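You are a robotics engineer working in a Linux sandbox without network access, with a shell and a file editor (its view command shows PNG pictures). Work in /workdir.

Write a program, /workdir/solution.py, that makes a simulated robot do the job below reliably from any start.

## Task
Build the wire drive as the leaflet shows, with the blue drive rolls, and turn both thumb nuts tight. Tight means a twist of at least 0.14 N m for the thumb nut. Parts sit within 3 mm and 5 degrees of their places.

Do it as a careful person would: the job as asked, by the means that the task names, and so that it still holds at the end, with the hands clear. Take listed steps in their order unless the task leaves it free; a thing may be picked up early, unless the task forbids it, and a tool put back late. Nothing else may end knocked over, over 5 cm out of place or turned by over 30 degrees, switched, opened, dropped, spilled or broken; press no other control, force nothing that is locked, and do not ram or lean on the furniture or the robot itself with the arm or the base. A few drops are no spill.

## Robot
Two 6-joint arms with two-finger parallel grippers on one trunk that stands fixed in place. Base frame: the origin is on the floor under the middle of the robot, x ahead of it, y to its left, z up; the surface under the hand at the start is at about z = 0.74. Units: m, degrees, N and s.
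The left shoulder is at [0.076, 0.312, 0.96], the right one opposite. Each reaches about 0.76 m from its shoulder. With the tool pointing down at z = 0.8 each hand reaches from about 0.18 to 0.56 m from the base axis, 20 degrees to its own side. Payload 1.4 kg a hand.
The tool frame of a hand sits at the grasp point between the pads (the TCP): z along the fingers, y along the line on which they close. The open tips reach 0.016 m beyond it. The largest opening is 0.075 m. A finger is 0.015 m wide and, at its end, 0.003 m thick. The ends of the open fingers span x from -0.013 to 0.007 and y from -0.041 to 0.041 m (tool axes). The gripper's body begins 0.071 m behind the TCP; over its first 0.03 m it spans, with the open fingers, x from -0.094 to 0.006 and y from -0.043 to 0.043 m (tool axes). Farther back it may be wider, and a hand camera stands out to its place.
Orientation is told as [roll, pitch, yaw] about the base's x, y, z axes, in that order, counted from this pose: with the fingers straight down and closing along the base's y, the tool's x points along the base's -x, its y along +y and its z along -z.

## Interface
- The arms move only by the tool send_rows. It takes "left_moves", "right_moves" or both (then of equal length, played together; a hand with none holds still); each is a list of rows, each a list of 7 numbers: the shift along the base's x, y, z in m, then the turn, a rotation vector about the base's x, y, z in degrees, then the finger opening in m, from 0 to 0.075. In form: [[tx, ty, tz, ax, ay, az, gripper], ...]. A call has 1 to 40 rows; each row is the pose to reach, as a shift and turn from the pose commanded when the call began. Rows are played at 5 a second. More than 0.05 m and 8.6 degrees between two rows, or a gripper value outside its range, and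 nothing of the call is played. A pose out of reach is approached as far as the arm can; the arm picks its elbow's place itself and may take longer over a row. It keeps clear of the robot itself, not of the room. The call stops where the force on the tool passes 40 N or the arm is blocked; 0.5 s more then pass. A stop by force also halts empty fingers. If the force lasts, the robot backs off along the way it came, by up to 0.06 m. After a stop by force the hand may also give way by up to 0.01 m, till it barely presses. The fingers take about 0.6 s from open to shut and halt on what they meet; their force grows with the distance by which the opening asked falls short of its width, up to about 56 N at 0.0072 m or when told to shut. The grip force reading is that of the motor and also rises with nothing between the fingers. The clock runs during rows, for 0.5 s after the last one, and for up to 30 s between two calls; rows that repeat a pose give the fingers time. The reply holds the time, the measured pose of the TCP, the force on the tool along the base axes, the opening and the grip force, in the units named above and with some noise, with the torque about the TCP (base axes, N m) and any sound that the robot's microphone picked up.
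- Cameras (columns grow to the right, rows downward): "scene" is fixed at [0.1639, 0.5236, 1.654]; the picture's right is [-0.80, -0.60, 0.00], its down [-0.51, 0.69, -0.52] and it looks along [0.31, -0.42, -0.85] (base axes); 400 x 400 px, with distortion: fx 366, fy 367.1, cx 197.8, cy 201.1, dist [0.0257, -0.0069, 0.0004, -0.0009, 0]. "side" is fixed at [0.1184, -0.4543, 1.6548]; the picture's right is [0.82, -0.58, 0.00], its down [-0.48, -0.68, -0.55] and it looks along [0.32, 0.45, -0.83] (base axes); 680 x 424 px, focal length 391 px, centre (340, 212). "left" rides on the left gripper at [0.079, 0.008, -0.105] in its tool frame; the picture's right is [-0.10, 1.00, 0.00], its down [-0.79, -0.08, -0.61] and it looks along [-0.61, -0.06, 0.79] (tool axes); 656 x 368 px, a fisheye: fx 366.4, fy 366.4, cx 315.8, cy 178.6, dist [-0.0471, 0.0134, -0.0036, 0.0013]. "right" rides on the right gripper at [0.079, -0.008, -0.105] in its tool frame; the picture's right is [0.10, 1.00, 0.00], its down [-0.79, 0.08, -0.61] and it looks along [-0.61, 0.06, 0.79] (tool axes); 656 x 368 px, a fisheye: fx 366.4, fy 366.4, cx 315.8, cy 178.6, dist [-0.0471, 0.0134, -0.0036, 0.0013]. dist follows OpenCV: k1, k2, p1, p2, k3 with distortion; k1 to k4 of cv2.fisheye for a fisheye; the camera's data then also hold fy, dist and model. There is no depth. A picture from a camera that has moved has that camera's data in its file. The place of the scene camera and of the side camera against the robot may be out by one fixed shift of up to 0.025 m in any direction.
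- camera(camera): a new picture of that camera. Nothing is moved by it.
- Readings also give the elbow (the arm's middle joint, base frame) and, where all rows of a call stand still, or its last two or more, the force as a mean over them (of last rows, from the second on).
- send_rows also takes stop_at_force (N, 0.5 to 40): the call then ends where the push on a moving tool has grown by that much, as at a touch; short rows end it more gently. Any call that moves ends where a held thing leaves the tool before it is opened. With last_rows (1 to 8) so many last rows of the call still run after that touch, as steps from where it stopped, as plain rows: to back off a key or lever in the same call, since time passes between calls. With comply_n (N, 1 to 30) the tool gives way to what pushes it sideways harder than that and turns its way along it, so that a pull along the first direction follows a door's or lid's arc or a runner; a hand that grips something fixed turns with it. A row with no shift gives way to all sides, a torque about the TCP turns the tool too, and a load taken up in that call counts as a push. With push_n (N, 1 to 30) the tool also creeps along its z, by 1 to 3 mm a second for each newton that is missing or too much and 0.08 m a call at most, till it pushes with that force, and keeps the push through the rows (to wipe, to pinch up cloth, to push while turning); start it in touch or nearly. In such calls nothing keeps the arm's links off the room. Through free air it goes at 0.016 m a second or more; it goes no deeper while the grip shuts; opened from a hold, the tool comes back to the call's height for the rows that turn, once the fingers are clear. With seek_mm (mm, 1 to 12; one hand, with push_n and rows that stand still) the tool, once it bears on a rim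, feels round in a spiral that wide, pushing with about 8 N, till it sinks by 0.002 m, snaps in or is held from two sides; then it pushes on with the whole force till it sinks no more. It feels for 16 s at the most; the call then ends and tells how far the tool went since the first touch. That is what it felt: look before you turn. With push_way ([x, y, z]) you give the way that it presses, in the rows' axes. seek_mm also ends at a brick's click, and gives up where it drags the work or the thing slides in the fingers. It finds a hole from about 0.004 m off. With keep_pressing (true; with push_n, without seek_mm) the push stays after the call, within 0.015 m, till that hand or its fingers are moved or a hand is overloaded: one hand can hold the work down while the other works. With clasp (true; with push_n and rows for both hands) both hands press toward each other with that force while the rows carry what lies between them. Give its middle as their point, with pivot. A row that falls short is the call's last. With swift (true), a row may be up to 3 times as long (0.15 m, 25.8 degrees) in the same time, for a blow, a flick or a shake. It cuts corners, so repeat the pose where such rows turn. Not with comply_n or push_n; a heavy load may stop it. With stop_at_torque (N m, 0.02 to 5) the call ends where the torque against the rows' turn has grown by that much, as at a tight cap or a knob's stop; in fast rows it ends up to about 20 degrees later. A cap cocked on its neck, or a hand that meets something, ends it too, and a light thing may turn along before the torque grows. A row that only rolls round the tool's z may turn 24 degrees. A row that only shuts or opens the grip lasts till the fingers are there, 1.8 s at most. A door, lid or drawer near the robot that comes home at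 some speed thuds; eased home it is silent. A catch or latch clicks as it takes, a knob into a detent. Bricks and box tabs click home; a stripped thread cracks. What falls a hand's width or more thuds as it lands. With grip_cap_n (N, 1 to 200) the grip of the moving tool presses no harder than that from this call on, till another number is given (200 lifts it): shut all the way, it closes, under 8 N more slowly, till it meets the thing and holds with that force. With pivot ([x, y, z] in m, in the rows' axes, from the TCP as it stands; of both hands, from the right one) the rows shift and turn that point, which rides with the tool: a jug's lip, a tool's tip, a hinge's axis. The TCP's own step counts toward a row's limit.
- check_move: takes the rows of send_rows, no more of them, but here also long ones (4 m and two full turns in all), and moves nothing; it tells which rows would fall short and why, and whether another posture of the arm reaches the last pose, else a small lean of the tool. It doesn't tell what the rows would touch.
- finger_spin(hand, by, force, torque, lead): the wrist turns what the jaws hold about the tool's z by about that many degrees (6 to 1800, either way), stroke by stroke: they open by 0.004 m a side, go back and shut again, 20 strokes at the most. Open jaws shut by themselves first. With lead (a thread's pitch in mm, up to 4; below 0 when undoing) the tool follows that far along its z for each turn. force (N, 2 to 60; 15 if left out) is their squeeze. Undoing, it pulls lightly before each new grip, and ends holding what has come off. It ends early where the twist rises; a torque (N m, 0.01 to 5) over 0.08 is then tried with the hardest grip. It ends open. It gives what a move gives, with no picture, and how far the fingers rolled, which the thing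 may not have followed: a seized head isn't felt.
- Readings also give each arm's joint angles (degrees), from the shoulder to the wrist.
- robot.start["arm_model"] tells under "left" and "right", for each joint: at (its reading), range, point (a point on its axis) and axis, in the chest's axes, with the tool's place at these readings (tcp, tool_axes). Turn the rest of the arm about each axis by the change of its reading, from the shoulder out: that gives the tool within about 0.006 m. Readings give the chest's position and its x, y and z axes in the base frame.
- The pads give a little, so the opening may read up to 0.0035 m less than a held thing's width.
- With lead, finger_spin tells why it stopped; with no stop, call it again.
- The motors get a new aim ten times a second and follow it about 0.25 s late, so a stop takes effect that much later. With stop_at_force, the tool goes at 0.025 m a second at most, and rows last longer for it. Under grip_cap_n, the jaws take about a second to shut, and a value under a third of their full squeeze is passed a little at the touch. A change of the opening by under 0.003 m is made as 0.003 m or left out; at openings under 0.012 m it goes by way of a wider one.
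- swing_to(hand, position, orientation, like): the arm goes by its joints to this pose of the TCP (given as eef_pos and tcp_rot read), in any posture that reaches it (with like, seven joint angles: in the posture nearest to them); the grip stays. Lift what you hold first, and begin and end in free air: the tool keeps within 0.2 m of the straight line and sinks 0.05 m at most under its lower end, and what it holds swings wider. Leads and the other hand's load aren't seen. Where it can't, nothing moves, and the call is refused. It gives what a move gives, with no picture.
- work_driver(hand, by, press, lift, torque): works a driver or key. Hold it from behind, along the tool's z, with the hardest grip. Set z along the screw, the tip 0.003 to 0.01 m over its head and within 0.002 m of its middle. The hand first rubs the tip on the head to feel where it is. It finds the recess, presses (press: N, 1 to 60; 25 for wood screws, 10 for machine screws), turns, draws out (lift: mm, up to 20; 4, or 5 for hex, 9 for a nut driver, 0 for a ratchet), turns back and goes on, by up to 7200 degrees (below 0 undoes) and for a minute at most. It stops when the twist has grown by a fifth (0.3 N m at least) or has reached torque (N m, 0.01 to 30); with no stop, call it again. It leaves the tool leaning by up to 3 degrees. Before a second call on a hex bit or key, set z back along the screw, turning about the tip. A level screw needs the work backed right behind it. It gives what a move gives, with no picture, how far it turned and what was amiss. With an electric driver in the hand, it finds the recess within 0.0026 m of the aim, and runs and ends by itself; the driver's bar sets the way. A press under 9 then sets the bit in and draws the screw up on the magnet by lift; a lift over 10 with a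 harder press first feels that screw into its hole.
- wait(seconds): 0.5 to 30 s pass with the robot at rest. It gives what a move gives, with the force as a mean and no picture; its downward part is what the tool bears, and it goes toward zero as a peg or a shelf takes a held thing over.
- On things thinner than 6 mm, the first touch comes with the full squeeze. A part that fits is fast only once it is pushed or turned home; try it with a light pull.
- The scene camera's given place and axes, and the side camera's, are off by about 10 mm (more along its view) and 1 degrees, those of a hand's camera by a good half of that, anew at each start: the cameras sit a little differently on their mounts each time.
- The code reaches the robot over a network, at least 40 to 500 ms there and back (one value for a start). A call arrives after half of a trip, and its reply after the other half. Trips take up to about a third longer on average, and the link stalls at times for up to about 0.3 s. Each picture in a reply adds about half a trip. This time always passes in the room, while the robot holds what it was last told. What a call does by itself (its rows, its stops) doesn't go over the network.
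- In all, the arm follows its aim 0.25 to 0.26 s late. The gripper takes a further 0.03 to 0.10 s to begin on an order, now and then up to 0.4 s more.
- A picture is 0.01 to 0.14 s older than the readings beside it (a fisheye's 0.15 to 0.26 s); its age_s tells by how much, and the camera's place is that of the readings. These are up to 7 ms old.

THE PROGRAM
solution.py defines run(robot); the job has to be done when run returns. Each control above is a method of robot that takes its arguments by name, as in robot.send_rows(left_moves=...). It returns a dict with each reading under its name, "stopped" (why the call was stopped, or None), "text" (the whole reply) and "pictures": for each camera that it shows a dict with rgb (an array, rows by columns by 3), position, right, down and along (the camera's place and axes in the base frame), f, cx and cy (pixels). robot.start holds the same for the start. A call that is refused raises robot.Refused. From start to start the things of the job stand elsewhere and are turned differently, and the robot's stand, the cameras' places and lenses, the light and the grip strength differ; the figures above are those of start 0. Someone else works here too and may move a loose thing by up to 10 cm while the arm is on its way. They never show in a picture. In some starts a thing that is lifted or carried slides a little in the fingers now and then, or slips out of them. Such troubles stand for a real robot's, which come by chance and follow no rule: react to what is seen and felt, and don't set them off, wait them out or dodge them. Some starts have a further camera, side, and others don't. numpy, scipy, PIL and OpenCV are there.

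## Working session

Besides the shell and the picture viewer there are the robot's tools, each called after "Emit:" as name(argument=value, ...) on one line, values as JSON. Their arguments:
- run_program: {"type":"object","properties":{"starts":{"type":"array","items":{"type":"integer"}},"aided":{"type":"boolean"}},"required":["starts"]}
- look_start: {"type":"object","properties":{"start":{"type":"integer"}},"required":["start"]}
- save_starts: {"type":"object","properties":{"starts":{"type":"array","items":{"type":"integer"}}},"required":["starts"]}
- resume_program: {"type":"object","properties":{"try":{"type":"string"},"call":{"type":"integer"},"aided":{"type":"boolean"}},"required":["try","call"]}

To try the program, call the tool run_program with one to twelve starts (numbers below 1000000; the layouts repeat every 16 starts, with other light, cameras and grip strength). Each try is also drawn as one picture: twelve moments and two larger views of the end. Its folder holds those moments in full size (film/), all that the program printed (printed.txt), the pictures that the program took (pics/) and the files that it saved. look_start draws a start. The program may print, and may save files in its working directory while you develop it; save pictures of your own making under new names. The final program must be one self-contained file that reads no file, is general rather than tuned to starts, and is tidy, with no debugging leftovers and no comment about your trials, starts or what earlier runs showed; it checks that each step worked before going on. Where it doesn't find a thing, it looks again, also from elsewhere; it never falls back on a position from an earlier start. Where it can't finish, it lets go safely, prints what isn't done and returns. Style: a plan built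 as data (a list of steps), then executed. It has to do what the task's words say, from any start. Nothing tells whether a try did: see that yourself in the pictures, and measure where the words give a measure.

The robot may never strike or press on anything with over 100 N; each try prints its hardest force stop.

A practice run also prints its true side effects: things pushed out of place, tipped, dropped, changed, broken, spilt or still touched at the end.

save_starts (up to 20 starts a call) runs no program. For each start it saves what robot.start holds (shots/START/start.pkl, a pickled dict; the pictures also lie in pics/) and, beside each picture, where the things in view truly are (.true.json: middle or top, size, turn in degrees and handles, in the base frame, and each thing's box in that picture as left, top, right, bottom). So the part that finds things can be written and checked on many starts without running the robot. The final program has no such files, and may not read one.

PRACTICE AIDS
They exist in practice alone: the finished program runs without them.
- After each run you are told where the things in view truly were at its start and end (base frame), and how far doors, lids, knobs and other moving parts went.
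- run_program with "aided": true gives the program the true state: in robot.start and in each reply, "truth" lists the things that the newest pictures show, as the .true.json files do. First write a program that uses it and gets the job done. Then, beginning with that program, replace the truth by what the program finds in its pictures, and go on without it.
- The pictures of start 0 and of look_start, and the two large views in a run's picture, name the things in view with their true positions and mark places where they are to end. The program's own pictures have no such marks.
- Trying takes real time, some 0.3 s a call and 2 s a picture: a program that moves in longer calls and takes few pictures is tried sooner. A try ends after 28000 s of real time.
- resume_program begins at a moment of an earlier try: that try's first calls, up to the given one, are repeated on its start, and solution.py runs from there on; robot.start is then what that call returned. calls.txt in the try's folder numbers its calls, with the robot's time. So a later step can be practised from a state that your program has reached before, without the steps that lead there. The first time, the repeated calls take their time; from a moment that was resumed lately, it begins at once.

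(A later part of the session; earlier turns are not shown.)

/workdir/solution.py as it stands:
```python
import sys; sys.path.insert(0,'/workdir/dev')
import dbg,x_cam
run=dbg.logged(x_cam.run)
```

```bash
cd /workdir && ls && wc -l src/* && cat dev/build.py && cat dev/faults.py
```

```text
bak
dev
pics
runs
shots
solution.py
src
start0
tools_list.py
v
    91 src/a_math.py
   126 src/b_shape.py
    47 src/c_hand.py
   124 src/c_parts.py
    98 src/d_kinds.py
   203 src/d_view.py
    77 src/e_chain.py
   244 src/f_arm.py
   196 src/g_find.py
   100 src/h_bench.py
   227 src/i_grips.py
   219 src/j_scout.py
    61 src/k_plan.py
   447 src/l_job.py
  2260 total
"""python3 dev/build.py [dev|final|resume ...] writes solution.py"""
import glob,sys,re,ast
mode=sys.argv[1]
if mode=='dev':
    src="import sys; sys.path.insert(0,'/workdir/dev')\nimport dbg\nrun=dbg.logged(dbg.L.run)\n"
elif mode=='resume':
    src="import sys; sys.path.insert(0,'/workdir/dev')\nimport dbg\nrun=dbg.logged(lambda r: dbg.resume('/workdir/runs/%s/ck_%s.pkl',r,%s))\n"%tuple(sys.argv[2:5])
elif mode=='x':
    src="import sys; sys.path.insert(0,'/workdir/dev')\nimport dbg,%s\nrun=dbg.logged(%s.run)\n"%(sys.argv[2],sys.argv[2])
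else:
    src=''.join(open(f).read() for f in sorted(glob.glob('/workdir/src/*.py')))
    src=''.join(l for l in src.splitlines(True) if not re.match(r'\s*LOG\(',l))
    assert 'LOG' not in src
    ast.parse(src)
open(sys.argv[2] if mode=='to' else '/workdir/solution.py','w').write(src)
"""Practice only: brings about rare troubles at some start numbers so that their handling can be watched."""
from dbg import *
S=START[0]
def arm_off(label,deg,skip):
    fit0,review0=L.Job.fit,L.Job.review
    done=[]
    def check_(J,step):
        th=J.bench.fitted[step.label];J.unfit(step,J.plate@th.place)
        o=holds(J.bench,th,th.place,PLACING_GAP);J.take(Way(*o[0],th,th.place),TIGHT_GAP,from_mat=False);J.sight()
        J.lower(J.plate@step.seat@turn('z',deg),0.7);J.bench.fitted[step.label]=Thing(step.kind,step.seat);J.let_go(J.load.grip.width+7);print('FAULT turned',label,deg)
    def fit(J,step):
        if step.locks==label and skip: step.locks=None
        fit0(J,step)
        if step.label==label and not done: done.append(1);check_(J,step)
    L.Job.fit=fit
def tip(kind,axis,toward=0):
    take0=L.Job.take;done=[]
    def take(J,way,gap,from_mat=True):
        take0(J,way,gap,from_mat)
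        if way.thing.kind is kind and not done:
            done.append(1);th=way.thing;arm=J.arm;B=J.bench
            p=th.place.copy();p[:3,3]+=unit((B.plate[:3,3]-p[:3,3])*(1,1,0))*toward
            opts=[]
            for a,yaw,h in itertools.product((-52,52),range(0,360,20),(3,10,18)):
                e=shift(z=h)@p@turn('z',yaw)@kind.tipped(np.eye(3)[axis]*math.radians(a));t=e@inv(arm.load.held)
                opts.append((cost_of(B,arm,t,50,None)+h/5+10*(B.room(apply(e,kind.shape.skin))<5),t))
            c,t=min(opts,key=lambda o:o[0]);print('FAULT tip',kind.name,c)
            if c<math.inf:
                B.travel(arm,t);arm.grip(arm.opening+22);arm.go(arm.drawn_in(shift(z=50)@arm.aim));arm.opening=0
                raise Trouble('fault')
    L.Job.take=take
def wrench_tilt():
    init=L.Wrench.__init__
    def f(w,arm,seat,tilt):
        init(w,arm,seat,tilt);w.cost-=10*(tilt==24)
    L.Wrench.__init__=f
def setup():
    if S==129: wrench_tilt()
    if S==112: arm_off('left pressure arm',7,True)
    if S==113: arm_off('right pressure arm',18,False)
    if S==114: tip(MIDDLE_GUIDE,0,10);tip(NUT,0)
    if S==115: tip(TENSIONER,1);tip(INLET_GUIDE,0)
    if S==120: tip(SMALL_GEAR,0);tip(MIDDLE_GUIDE,1)
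def run(robot):
    setup();L.run(robot)
```

```bash
cd /workdir && cat src/a_math.py src/b_shape.py src/c_hand.py src/c_parts.py src/d_kinds.py
```

```text
import cmath
import functools
import itertools
import math

import cv2
import numpy as np
from scipy.linalg import block_diag
from scipy.spatial import ConvexHull


# ---------------------------------------------------------------- poses (4 x 4, millimetres)

DOWN = np.diag([-1.0, 1.0, -1.0, 1.0])
inv = np.linalg.inv
norm = np.linalg.norm


def unit(v):
    return np.asarray(v, float) / norm(v)


def wrap(degrees, period=360.0):
    return (degrees + period / 2) % period - period / 2


def rot(vector):
    return cv2.Rodrigues(np.asarray(vector, float).reshape(3, 1))[0]


def rotvec(matrix):
    r = matrix[:3, :3]
    v = np.array([r[2, 1] - r[1, 2], r[0, 2] - r[2, 0], r[1, 0] - r[0, 1]]) / 2
    sine, cosine = norm(v), (np.trace(r) - 1) / 2
    if sine < 1e-9:
        return v if cosine > 0 else cv2.Rodrigues(np.ascontiguousarray(r))[0].ravel()
    return v * math.atan2(sine, cosine) / sine


def pose(place=(0, 0, 0), axes=None):
    t = np.eye(4)
    t[:3, 3] = place
    if axes is not None:
        t[:3, :3] = axes[:3, :3]
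    return t


def shift(x=0.0, y=0.0, z=0.0):
    return pose((x, y, z))


def turn(axis, degrees):
    return pose(axes=rot(np.eye(3)["xyz".index(axis)] * math.radians(degrees)))


def twist(v):
    """The pose for a shift v[:3] and a rotation vector v[3:]."""
    return pose(v[:3], rot(v[3:]))


def untwist(t):
    return np.r_[t[:3, 3], rotvec(t)]


def apply(t, points):
    return np.asarray(points, float) @ t[:3, :3].T + t[:3, 3]


def heading(t):
    return math.degrees(math.atan2(t[1, 0] - t[0, 1], t[0, 0] + t[1, 1]))


def lean(t):
    return math.degrees(math.acos(min(1.0, max(-1.0, t[2, 2]))))


def angle(t):
    return math.degrees(norm(rotvec(t)))


def upright(t):
    return pose(t[:3, 3], turn("z", heading(t)))


def between(a, b, share):
    return pose(a[:3, 3] + share * (b[:3, 3] - a[:3, 3]),
                rot(share * rotvec(b @ inv(a))) @ a[:3, :3])


def cross(a, b):
    return a[..., [1, 2, 0]] * b[..., [2, 0, 1]] - a[..., [2, 0, 1]] * b[..., [1, 2, 0]]


# ---------------------------------------------------------------- shapes made of simple solids

ALONG = {"z": np.eye(4), "x": turn("y", 90), "y": turn("x", -90)}


class Shape:
    """Cylinders and convex blocks, with the edges that a camera can see on them."""

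    def __init__(self, step=1.5):
        self.step = step
        self.curves, self.barrels, self.cylinders, self.blocks, self.skin = [], [], [], [], []
        self.points = self.tangents = self.planes = None

    def line(self, a, b):
        a, b = np.asarray(a, float), np.asarray(b, float)
        n = max(2, round(norm(b - a) / self.step + 0.013))
        share = (np.arange(n)[:, None] + 0.5) / n
        self.curves.append((a + share * (b - a), np.tile(unit(b - a), (n, 1))))

    def loop(self, corners):
        for a, b in zip(corners, np.roll(corners, 1, axis=0)):
            self.line(a, b)

    def ring(self, centre, radius, axis="z"):
        n = max(12, round(2 * math.pi * radius / self.step))
        a = np.arange(n) * 2 * math.pi / n
        frame = pose(centre, ALONG[axis])
        self.curves.append((apply(frame, np.c_[radius * np.cos(a), radius * np.sin(a), 0 * a]),
                            np.c_[-np.sin(a), np.cos(a), 0 * a] @ frame[:3, :3].T))

    def cylinder(self, foot, radius, length, axis="z", rims=(0, 1), sides=True):
        frame = pose(foot, ALONG[axis])
        self.cylinders.append((frame, radius, length))
        for end in rims:
            self.ring(apply(frame, (0, 0, end * length)), radius, axis)
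        if sides:
            self.barrels.append((frame, radius, length))
        a, h = np.meshgrid(np.linspace(0, 2 * math.pi, max(8, int(radius * 2.5)), endpoint=False),
                           np.linspace(0, length, max(2, int(length / 3) + 1)))
        rim = np.c_[radius * np.cos(a).ravel(), radius * np.sin(a).ravel(), h.ravel()]
        self.skin += [apply(frame, rim * (k, k, 1)) for k in (1, 0.5)]

    def block(self, corners):
        corners = np.asarray(corners, float)
        planes = np.unique(ConvexHull(corners).equations.round(5), axis=0)
        self.blocks.append((planes, corners))

    def prism(self, outline, low, high, rims=(0, 1), sides=True):
        levels = [np.c_[outline, np.full(len(outline), float(z))] for z in (low, high)]
        self.block(np.vstack(levels))
        for end in rims:
            self.loop(levels[end])
        for a, b in zip(*levels) if sides else ():
            self.line(a, b)
        for level in levels:
            for a, b in zip(level, np.roll(level, 1, axis=0)):
                self.skin.append(np.linspace(a, b, max(2, int(norm(b - a) / 3))))

    def box(self, xs, ys, zs, **options):
        self.prism(rectangle(xs, ys), *zs, **options)

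    def done(self):
        self.points, self.tangents = (np.vstack(c) for c in zip(*self.curves))
        self.skin = np.vstack(self.skin) if self.skin else self.points
        everything = np.vstack([self.points, self.skin] + [c for _, c in self.blocks])
        self.centre = (everything.min(0) + everything.max(0)) / 2
        self.radius = norm(everything - self.centre, axis=1).max()
        return self

    def edges(self, eye):
        """Points and tangents of the fixed edges and of the barrels' outlines as seen from eye."""
        points, tangents = [self.points], [self.tangents]
        for frame, radius, length in self.barrels:
            e = (eye - frame[:3, 3]) @ frame[:3, :3]
            spread = math.acos(min(1.0, radius / max(math.hypot(e[0], e[1]), 1e-6)))
            n = max(2, round(length / self.step + 0.013))
            for a in math.atan2(e[1], e[0]) + np.array([-spread, spread]):
                foot = apply(frame, (radius * math.cos(a), radius * math.sin(a), 0))
                points.append(foot + np.outer((np.arange(n) + 0.5) * length / n, frame[:3, 2]))
                tangents.append(np.tile(frame[:3, 2], (n, 1)))
        return np.vstack(points), np.vstack(tangents)

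    def hides(self, eye, points, grow=-0.15):
        """Which of the points lie behind a solid, seen from eye."""
        way = points - eye
        reach = norm(way, axis=1)
        way = way / reach[:, None]
        along = way @ (self.centre - eye)
        near = (norm(self.centre - eye) ** 2 - along ** 2 < (self.radius + 3) ** 2) & (along - self.radius < reach)
        hidden = np.zeros(len(points), bool)
        if not near.any():
            return hidden
        way, reach = way[near], reach[near] - 0.3
        hit = np.zeros(len(way), bool)
        for frame, radius, length in self.cylinders:
            e, d = (eye - frame[:3, 3]) @ frame[:3, :3], way @ frame[:3, :3] + 1e-9
            a, b = d[:, 0] ** 2 + d[:, 1] ** 2, d[:, 0] * e[0] + d[:, 1] * e[1]
            square = b * b - a * (e[0] ** 2 + e[1] ** 2 - (radius + grow) ** 2)
            root = np.sqrt(np.maximum(square, 0))
            low, high = (-grow - e[2]) / d[:, 2], (length + grow - e[2]) / d[:, 2]
            enter = np.maximum(np.maximum((-b - root) / a, np.minimum(low, high)), 0)
            hit |= enter < np.minimum(np.minimum((root - b) / a, np.maximum(low, high)), reach)
        for planes, _ in self.blocks:
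            slope = way @ planes[:, :3].T + 1e-9
            meets = (grow - planes[:, :3] @ eye - planes[:, 3]) / slope
            enter = np.where(slope < 0, meets, 0).max(1)
            hit |= enter < np.minimum(np.where(slope > 0, meets, 1e9).min(1), reach)
        hidden[near] = hit
        return hidden

    def distance(self, points):
        """About how far each point lies outside the solids (below 0 inside)."""
        least = np.full(len(points), 1e3)
        for frame, radius, length in self.cylinders:
            p = (points - frame[:3, 3]) @ frame[:3, :3]
            out, over = np.hypot(p[:, 0], p[:, 1]) - radius, np.abs(p[:, 2] - length / 2) - length / 2
            least = np.minimum(least, np.where((out > 0) & (over > 0), np.hypot(out, over), np.maximum(out, over)))
        for planes, _ in self.blocks:
            least = np.minimum(least, (points @ planes[:, :3].T + planes[:, 3]).max(1))
        return least


def rectangle(xs, ys):
    return np.array([(xs[0], ys[0]), (xs[1], ys[0]), (xs[1], ys[1]), (xs[0], ys[1])], float)


# ---------------------------------------------------------------- the hand, in its tool frame

TIP = 18.3
FINGER = {16.0: (-0.8, 2.7), -9.6: (0.7, 7.3), -26.0: (1.7, 14.1), -33.0: (2.1, 17.0),
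          -40.0: (2.5, 19.9), -48.0: (3.0, 23.3), -62.0: (3.8, 23.3)}
FINGER_BLOCKS = (((7, 16.0), (-3, 16.0), (7, -9.6), (-28.6, -9.6)),
                 ((7, -9.6), (-28.6, -9.6), (-45, -26.0), (7, -48.0), (-45, -48.0), (7, -62.0), (-45, -62.0)),
                 ((-45, -26.0), (-75, -33.0), (-94, -40.0), (-94, -62.0), (-45, -62.0)))


@functools.lru_cache(maxsize=64)
def hand_shape(opening):
    """Both fingers at this opening, and the gripper's body."""
    s = Shape(1.0)
    for side in (-1, 1):
        def corner(x, z, outer):
            return x, side * (opening / 2 + FINGER[z][outer]), z

        for block in FINGER_BLOCKS:
            s.block([corner(x, z, outer) for x, z in block for outer in (0, 1)])
        path = [corner(7, z, outer) for z, outer in ((-48.0, 0), (16.0, 0), (16.0, 1), (-9.6, 1), (-48.0, 1), (-62.0, 1))]
        for a, b in list(zip(path, path[1:])) + [(corner(-3, 16.0, 0), end) for end in (corner(7, 16.0, 0), corner(-45, -26.0, 0))]:
            s.line(a, b)
    s.box((-94, 7), (-opening / 2 - 23, opening / 2 + 23), (-72, -62), rims=(), sides=False)
    s.box((-94, 7), (-45, 45), (-101, -66), rims=(), sides=False)
    s.cylinder((-44, 0, -200), 31, 100, rims=(), sides=False)
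    return s.done()


@functools.lru_cache(maxsize=None)
def hand_cloud(opening, side=0):
    """Points on the surface of the left (1) or right (-1) hand, close together at the fingertips, for collision checks."""
    points = []
    heights = sorted(FINGER)
    for z in np.r_[TIP, 16:-12:-2.5, -14:-63:-6]:
        far = np.interp(z, (-40, -33, -26, 16), (-94, -75, -45, -3))
        xs = np.linspace(far, 7, max(4, min(9, int((7 - far) / 3.5))))
        for outer in (0, 1):
            y = opening / 2 + np.interp(z, heights, [FINGER[h][outer] for h in heights])
            points += [(x, sign * y, z) for x in xs for sign in (-1, 1)]
    points += [(x, y, z) for x in np.linspace(-94, 7, 8) for y in np.linspace(-45, 45, 7) for z in (-64, -101)]
    points += list(apply(shift(88, 9 * side, -118) @ turn("y", -38), list(itertools.product((-11, 0, 11), repeat=3))))
    points += [(x, 9 * side, -115) for x in range(0, 80, 15)]
    points += [(32 * math.cos(a) - 44, 32 * math.sin(a), z) for a in np.arange(10) * math.pi / 5 for z in range(-120, -221, -25)]
    return np.array(points)


# ---------------------------------------------------------------- the wire drive
# The plate's frame: x along the wire from inlet to outlet, y towards the motor, z up from its top face.
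# A part's frame has its origin in its foot, under its bore where it has one, and lies like the plate's when fitted.

TABLE = -50.0
STUD_TOP = 28.1
SMALL_PIN = (0.0, -33.5)
STUDS = ((-31.0, -20.2), (31.0, -20.2))
ARM_PINS = ((-14.0, 46.2), (14.0, 46.2))
SIDE_PINS = ((-69.9, 19.2), (69.9, 19.2))
MIDDLE_POCKET, INLET_POCKET = (0.0, 0.0), (-68.9, 0.0)


def plate_shape():
    s = Shape(2.0)
    s.box((-87.9, 87.9), (-57.9, 61.9), (-11.4, 0))
    s.cylinder((*SMALL_PIN, 0), 3.9, 14.5)
    for side, stud, arm_pin, side_pin in zip((-1, 1), STUDS, ARM_PINS, SIDE_PINS):
        s.ring((side * 79.9, -49.7, 0), 3.85)
        s.cylinder((*stud, 0), 4.95, 20)
        s.cylinder((*stud, 20), 3.65, 8.1, rims=(1,))
        s.cylinder((*arm_pin, 0), 3.9, 28.9)
        s.cylinder((*side_pin, 0), 2.9, 21)
    for (x, y), (a, b) in ((MIDDLE_POCKET, (12.4, 7.35)), (INLET_POCKET, (10.3, 8.35))):
        s.loop(np.c_[rectangle((x - a, x + a), (y - b, y + b)), np.zeros(4)])
    s.box((60.1, 77.4), (-7.45, 7.45), (0, 21.8))
    s.cylinder((77.4, 0, 14.4), 5.25, 32.1, "x")
    s.cylinder((48, 0, 14.4), 2.1, 12.1, "x")
    s.cylinder((0, 43, -28.8), 16.4, 78.2, "y", rims=(1,))
    s.box((-36.8, 36.8), (-47.6, 43), (-44.7, -11.4), rims=(), sides=False)
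    s.box((-69.9, 69.9), (-57.5, 60), (TABLE, -44.7), rims=(1,), sides=False)
    s.box((-98, 98), (-11, 11), (TABLE, -42), rims=(), sides=False)
    return s.done()


def gear_shape(teeth, tip, root, hub, bore, height):
    s = Shape(0.9)
    a = (np.arange(teeth)[:, None] + (-0.39, -0.12, 0.12, 0.39)).ravel() * 2 * math.pi / teeth
    r = np.tile((root, tip, tip, root), teeth)
    s.loop(np.c_[r * np.cos(a), r * np.sin(a), np.full(len(a), 8.3)])
    s.cylinder((0, 0, 0), root + 0.5, 8.2, rims=(), sides=False)
    s.cylinder((0, 0, 8.3), hub, height - 8.3, rims=(1,))
    s.ring((0, 0, height), bore)
    return s.done()


def roll_shape():
    s = Shape(1.2)
    s.cylinder((0, 0, 0.3), 19.95, 11.3)
    s.ring((0, 0, 11.6), 11.35)
    for z in (4.85, 7.15):
        s.ring((0, 0, z), 19.95)
    return s.done()


def nut_shape():
    s = Shape(0.9)
    s.cylinder((0, 0, 0.3), 13.1, 14.5)
    s.ring((0, 0, 14.8), 4.5)
    return s.done()


def middle_guide_shape():
    s = Shape(1.2)
    s.box((-11.85, 11.85), (-6.87, 6.87), (0.2, 33.8))
    return s.done()


def inlet_guide_shape():
    s = Shape(1.2)
    s.box((-9.78, 9.78), (-7.72, 7.72), (0.1, 33.9))
    s.cylinder((9.78, 0, 20.8), 1.7, 10.9, "x", rims=(1,))
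    s.cylinder((-22, 0, 20.8), 4.5, 12.2, "x", rims=(1,), sides=False)
    s.cylinder((-22, 0, 20.8), 7.25, 3, "x", rims=(0,), sides=False)
    return s.done()


def arm_shape(side):
    """A pressure arm whose fork points to that side."""
    s = Shape(1.2)
    flip = np.array([side, 1])
    cheek = np.array([(10.2, 5.4), (6.6, -25.9), (9.4, -34.1), (14.6, -36.7), (22.4, -36.0), (42.2, -3.4), (42.2, 5.4)])
    s.cylinder((0, 0, 0), 10.6, 27.4, rims=(1,))
    s.ring((0, 0, 27.4), 4.2)
    s.prism(rectangle((15.9, 39.6), (-8.1, 3.7)) * flip, 27.9, 42)
    s.cylinder((side * 16.7, -26, 8.2), 20, 11)
    s.ring((side * 16.7, -26, 27.9), 4.9)
    s.prism(cheek * flip, 22.5, 27.9, rims=(1,), sides=False)
    s.prism(cheek * flip, 0, 4.7, rims=(), sides=False)
    for z in (4.7, 22.5):
        s.line((*cheek[4] * flip, z), (*cheek[5] * flip, z))
    s.prism(rectangle((10.2, 42.2), (-4.5, 5.4)) * flip, 0, 22.5, rims=(), sides=False)
    s.prism(rectangle((42.2, 66), (-4.5, 5.6)) * flip, 0, 7.4)
    for prong in ((42.2, 51.9), (60.2, 66)):
        s.prism(rectangle(prong, (-4.5, 5.6)) * flip, 7.4, 21.3, rims=(1,))
    return s.done()


def tensioner_shape():
    s = Shape(1.2)
    s.cylinder((0, 0, 0.3), 8.1, 23.3)
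    s.ring((0, 0, 23.6), 3.35)
    s.cylinder((0, 7, 12), 2.2, 28, "y", rims=())
    s.cylinder((0, 35, 12), 6.3, 5.5, "y")
    s.cylinder((0, 40.5, 12), 11.55, 22.8, "y")
    return s.done()


def leaflet_shape():
    """The sheet leans back from the x axis, on a flat foot."""
    s = Shape(8.0)
    sheet = np.array([(-210, 0, 0), (210, 0, 0), (210, 134, 265), (-210, 134, 265)], float)
    s.loop(sheet)
    s.block(np.vstack([sheet, [(-210, 193, 0), (210, 193, 0)]]))
    return s.done()


def platform_shape():
    """The board that carries the arms, in the base frame."""
    s = Shape(50.0)
    s.box((-75, 172), (-432, 432), (840, 893))
    return s.done()


MAT, BLUE, GREEN, RED, YELLOW, BRASS, STEEL, BLACK, OTHER, HIDDEN = range(10)


class Kind:
    """A kind of part and how it is taken: about an upright through hold, with the fingertips down to one of the floors.

    widths maps the directions of closing (degrees from the part's y) to the width between the pads; skews lie near a block's diagonals.
    """

    def __init__(self, name, count, weight, shape, colours, floors, widths, hold=(0, 0), period=360):
        self.name, self.count, self.weight, self.shape, self.colours = name, count, weight, shape, colours
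        self.floors, self.widths, self.hold, self.period = floors, widths, hold, period
        self.height = shape.skin[:, 2].max()
        self.round, self.flat = period < 90, len(widths) <= 4
        self.skews = [a for a in range(0, 360, 15) if a not in widths and self.width(a) > 0.96 * math.hypot(widths[0], widths[90])]
        self.worth = np.zeros(HIDDEN + 1, np.float32)
        self.worth[[MAT, *colours]] = [-1, 1] + [0.6] * (len(colours) - 1)

    def width(self, closing):
        return self.widths.get(closing, np.abs(turn("z", closing)[0, :2]) @ (self.widths[0], self.widths[90]))

    def levels(self, place):
        """The heights of the part's lowest and highest point."""
        heights = apply(place, self.shape.skin)[:, 2]
        return heights.min(), heights.max()

    def tipped(self, vector):
        """The part turned by this rotation vector and resting on the level 0, with its middle over the origin."""
        place = pose(axes=rot(vector))
        return shift(*-apply(place, self.shape.centre)[:2], -self.levels(place)[0]) @ place

    def like(self, place, old):
        """The pose or, if the part looks the same after half a turn, that one: whichever is nearer to the old."""
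        return min((place @ turn("z", a) for a in range(0, 360, max(self.period, 180))), key=lambda p: angle(p @ inv(old)))

    def poses(self, down=None):
        """The ways in which it can face when it rests with that direction down, or stands upright."""
        if down is None:
            return [turn("z", a) @ self.tipped((0, 0, 0)) for a in ((0,) if self.round else range(0, self.period, 15))]
        rest = self.tipped(unit((-down[1], down[0], 0)) * math.acos(-unit(down)[2]))
        return [turn("z", a) @ rest for a in range(0, 360, 15)]


def all_round(width):
    return dict.fromkeys(range(0, 360, 15), width)


def four_ways(thickness, length):
    return {0: thickness, 90: length, 180: thickness, 270: length}


PLATE, LEAFLET, PLATFORM = plate_shape(), leaflet_shape(), platform_shape()
SMALL_GEAR = Kind("small gear", 1, 0.4, gear_shape(12, 13.45, 11.95, 8.96, 4.03, 18), (BRASS, YELLOW, BLACK), (9.8,), all_round(18), period=30)
LARGE_GEAR = Kind("large gear", 2, 0.9, gear_shape(20, 20.9, 19.15, 10.67, 5.07, 20), (STEEL, BLACK), (10.2,), all_round(21.3), period=18)
BLUE_ROLL = Kind("blue drive roll", 2, 0.75, roll_shape(), (BLUE, STEEL, BLACK), (2.0,), all_round(40), period=0)
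YELLOW_ROLL = Kind("yellow drive roll", 2, 0.75, BLUE_ROLL.shape, (YELLOW, BRASS, STEEL, BLACK), (2.0,), all_round(40), period=0)
NUT = Kind("thumb nut", 2, 0.25, nut_shape(), (BLACK, STEEL, BRASS), (3.5,), all_round(26), period=0)
MIDDLE_GUIDE = Kind("middle guide", 1, 0.9, middle_guide_shape(), (BRASS, YELLOW), (20.0, 25.0), four_ways(13.8, 23.7), period=180)
INLET_GUIDE = Kind("inlet guide", 1, 0.3, inlet_guide_shape(), (GREEN, BRASS), (20.0, 25.0), four_ways(15.5, 19.6))
LEFT_ARM = Kind("left pressure arm", 1, 1.75, arm_shape(-1), (STEEL, BLACK), (30.0, 33.5), four_ways(11.8, 23.7), (-27.7, -2.2))
RIGHT_ARM = Kind("right pressure arm", 1, 1.75, arm_shape(1), (STEEL, BLACK), (30.0, 33.5), four_ways(11.8, 23.7), (27.7, -2.2))
TENSIONER = Kind("tensioner", 2, 0.8, tensioner_shape(), (RED, BLACK, STEEL), (11.0, 15.7), all_round(16.2))
KINDS = (SMALL_GEAR, LARGE_GEAR, BLUE_ROLL, YELLOW_ROLL, NUT, MIDDLE_GUIDE, INLET_GUIDE, LEFT_ARM, RIGHT_ARM, TENSIONER)
# The directions, in a part's frame, that can point down when it has fallen over; those that look alike are left out.
FALLS = {SMALL_GEAR: ((0, 1, 0), (0, 0.92, 0.38), (0, 0.01, 1)), LARGE_GEAR: ((0, 1, 0), (0, 0.78, 0.62), (0, 0.01, 1)),
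         BLUE_ROLL: ((0, 1, 0),), YELLOW_ROLL: (), NUT: ((0, 1, 0),), MIDDLE_GUIDE: ((0, 1, 0), (1, 0, 0)), TENSIONER: ((1, -0.08, 0),),
         INLET_GUIDE: ((0, 1, 0), (0, -1, 0), (0, 0.01, 1), (-0.73, 0, -0.68), (0.87, 0, -0.49), (-1, 0, 0)),
         LEFT_ARM: ((-0.08, 1, 0), (0.5, -0.3, 0.8), (0, -0.43, 0.9), (0.96, -0.26, 0), (-0.72, -0.69, 0)),
         RIGHT_ARM: ((0.08, 1, 0), (-0.5, -0.3, 0.8), (0, -0.43, 0.9), (-0.96, -0.26, 0), (0.72, -0.69, 0))}


class Thing:
    """One part. When it is lost, place tells where it was last and searches how often it has been looked for since.

    It is shaken once the fingers have been at it; failures lists the arms and poses that didn't get it.
    """

    def __init__(self, kind, place, score=1.0):
        self.kind, self.place, self.score = kind, place, score
        self.lost, self.searches, self.shaken, self.failures = False, 0, False, []

    @property
    def middle(self):
        return apply(self.place, self.kind.shape.centre)

    @property
    def fallen(self):
        return lean(self.place) > 12

    def doubt(self, shifts, yaw):
        """The belief that it has slid by about so many millimetres and turned by about so many degrees."""
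        tip = 2.5 if self.fallen else 0.3
        return belief((shifts, shifts, min(2, shifts / 1.5)), (tip, tip, yaw), self.place)

    def covers(self, point):
        return self.kind.shape.distance(apply(inv(self.place), [(*point[:2], self.middle[2])]))[0] < 6
```

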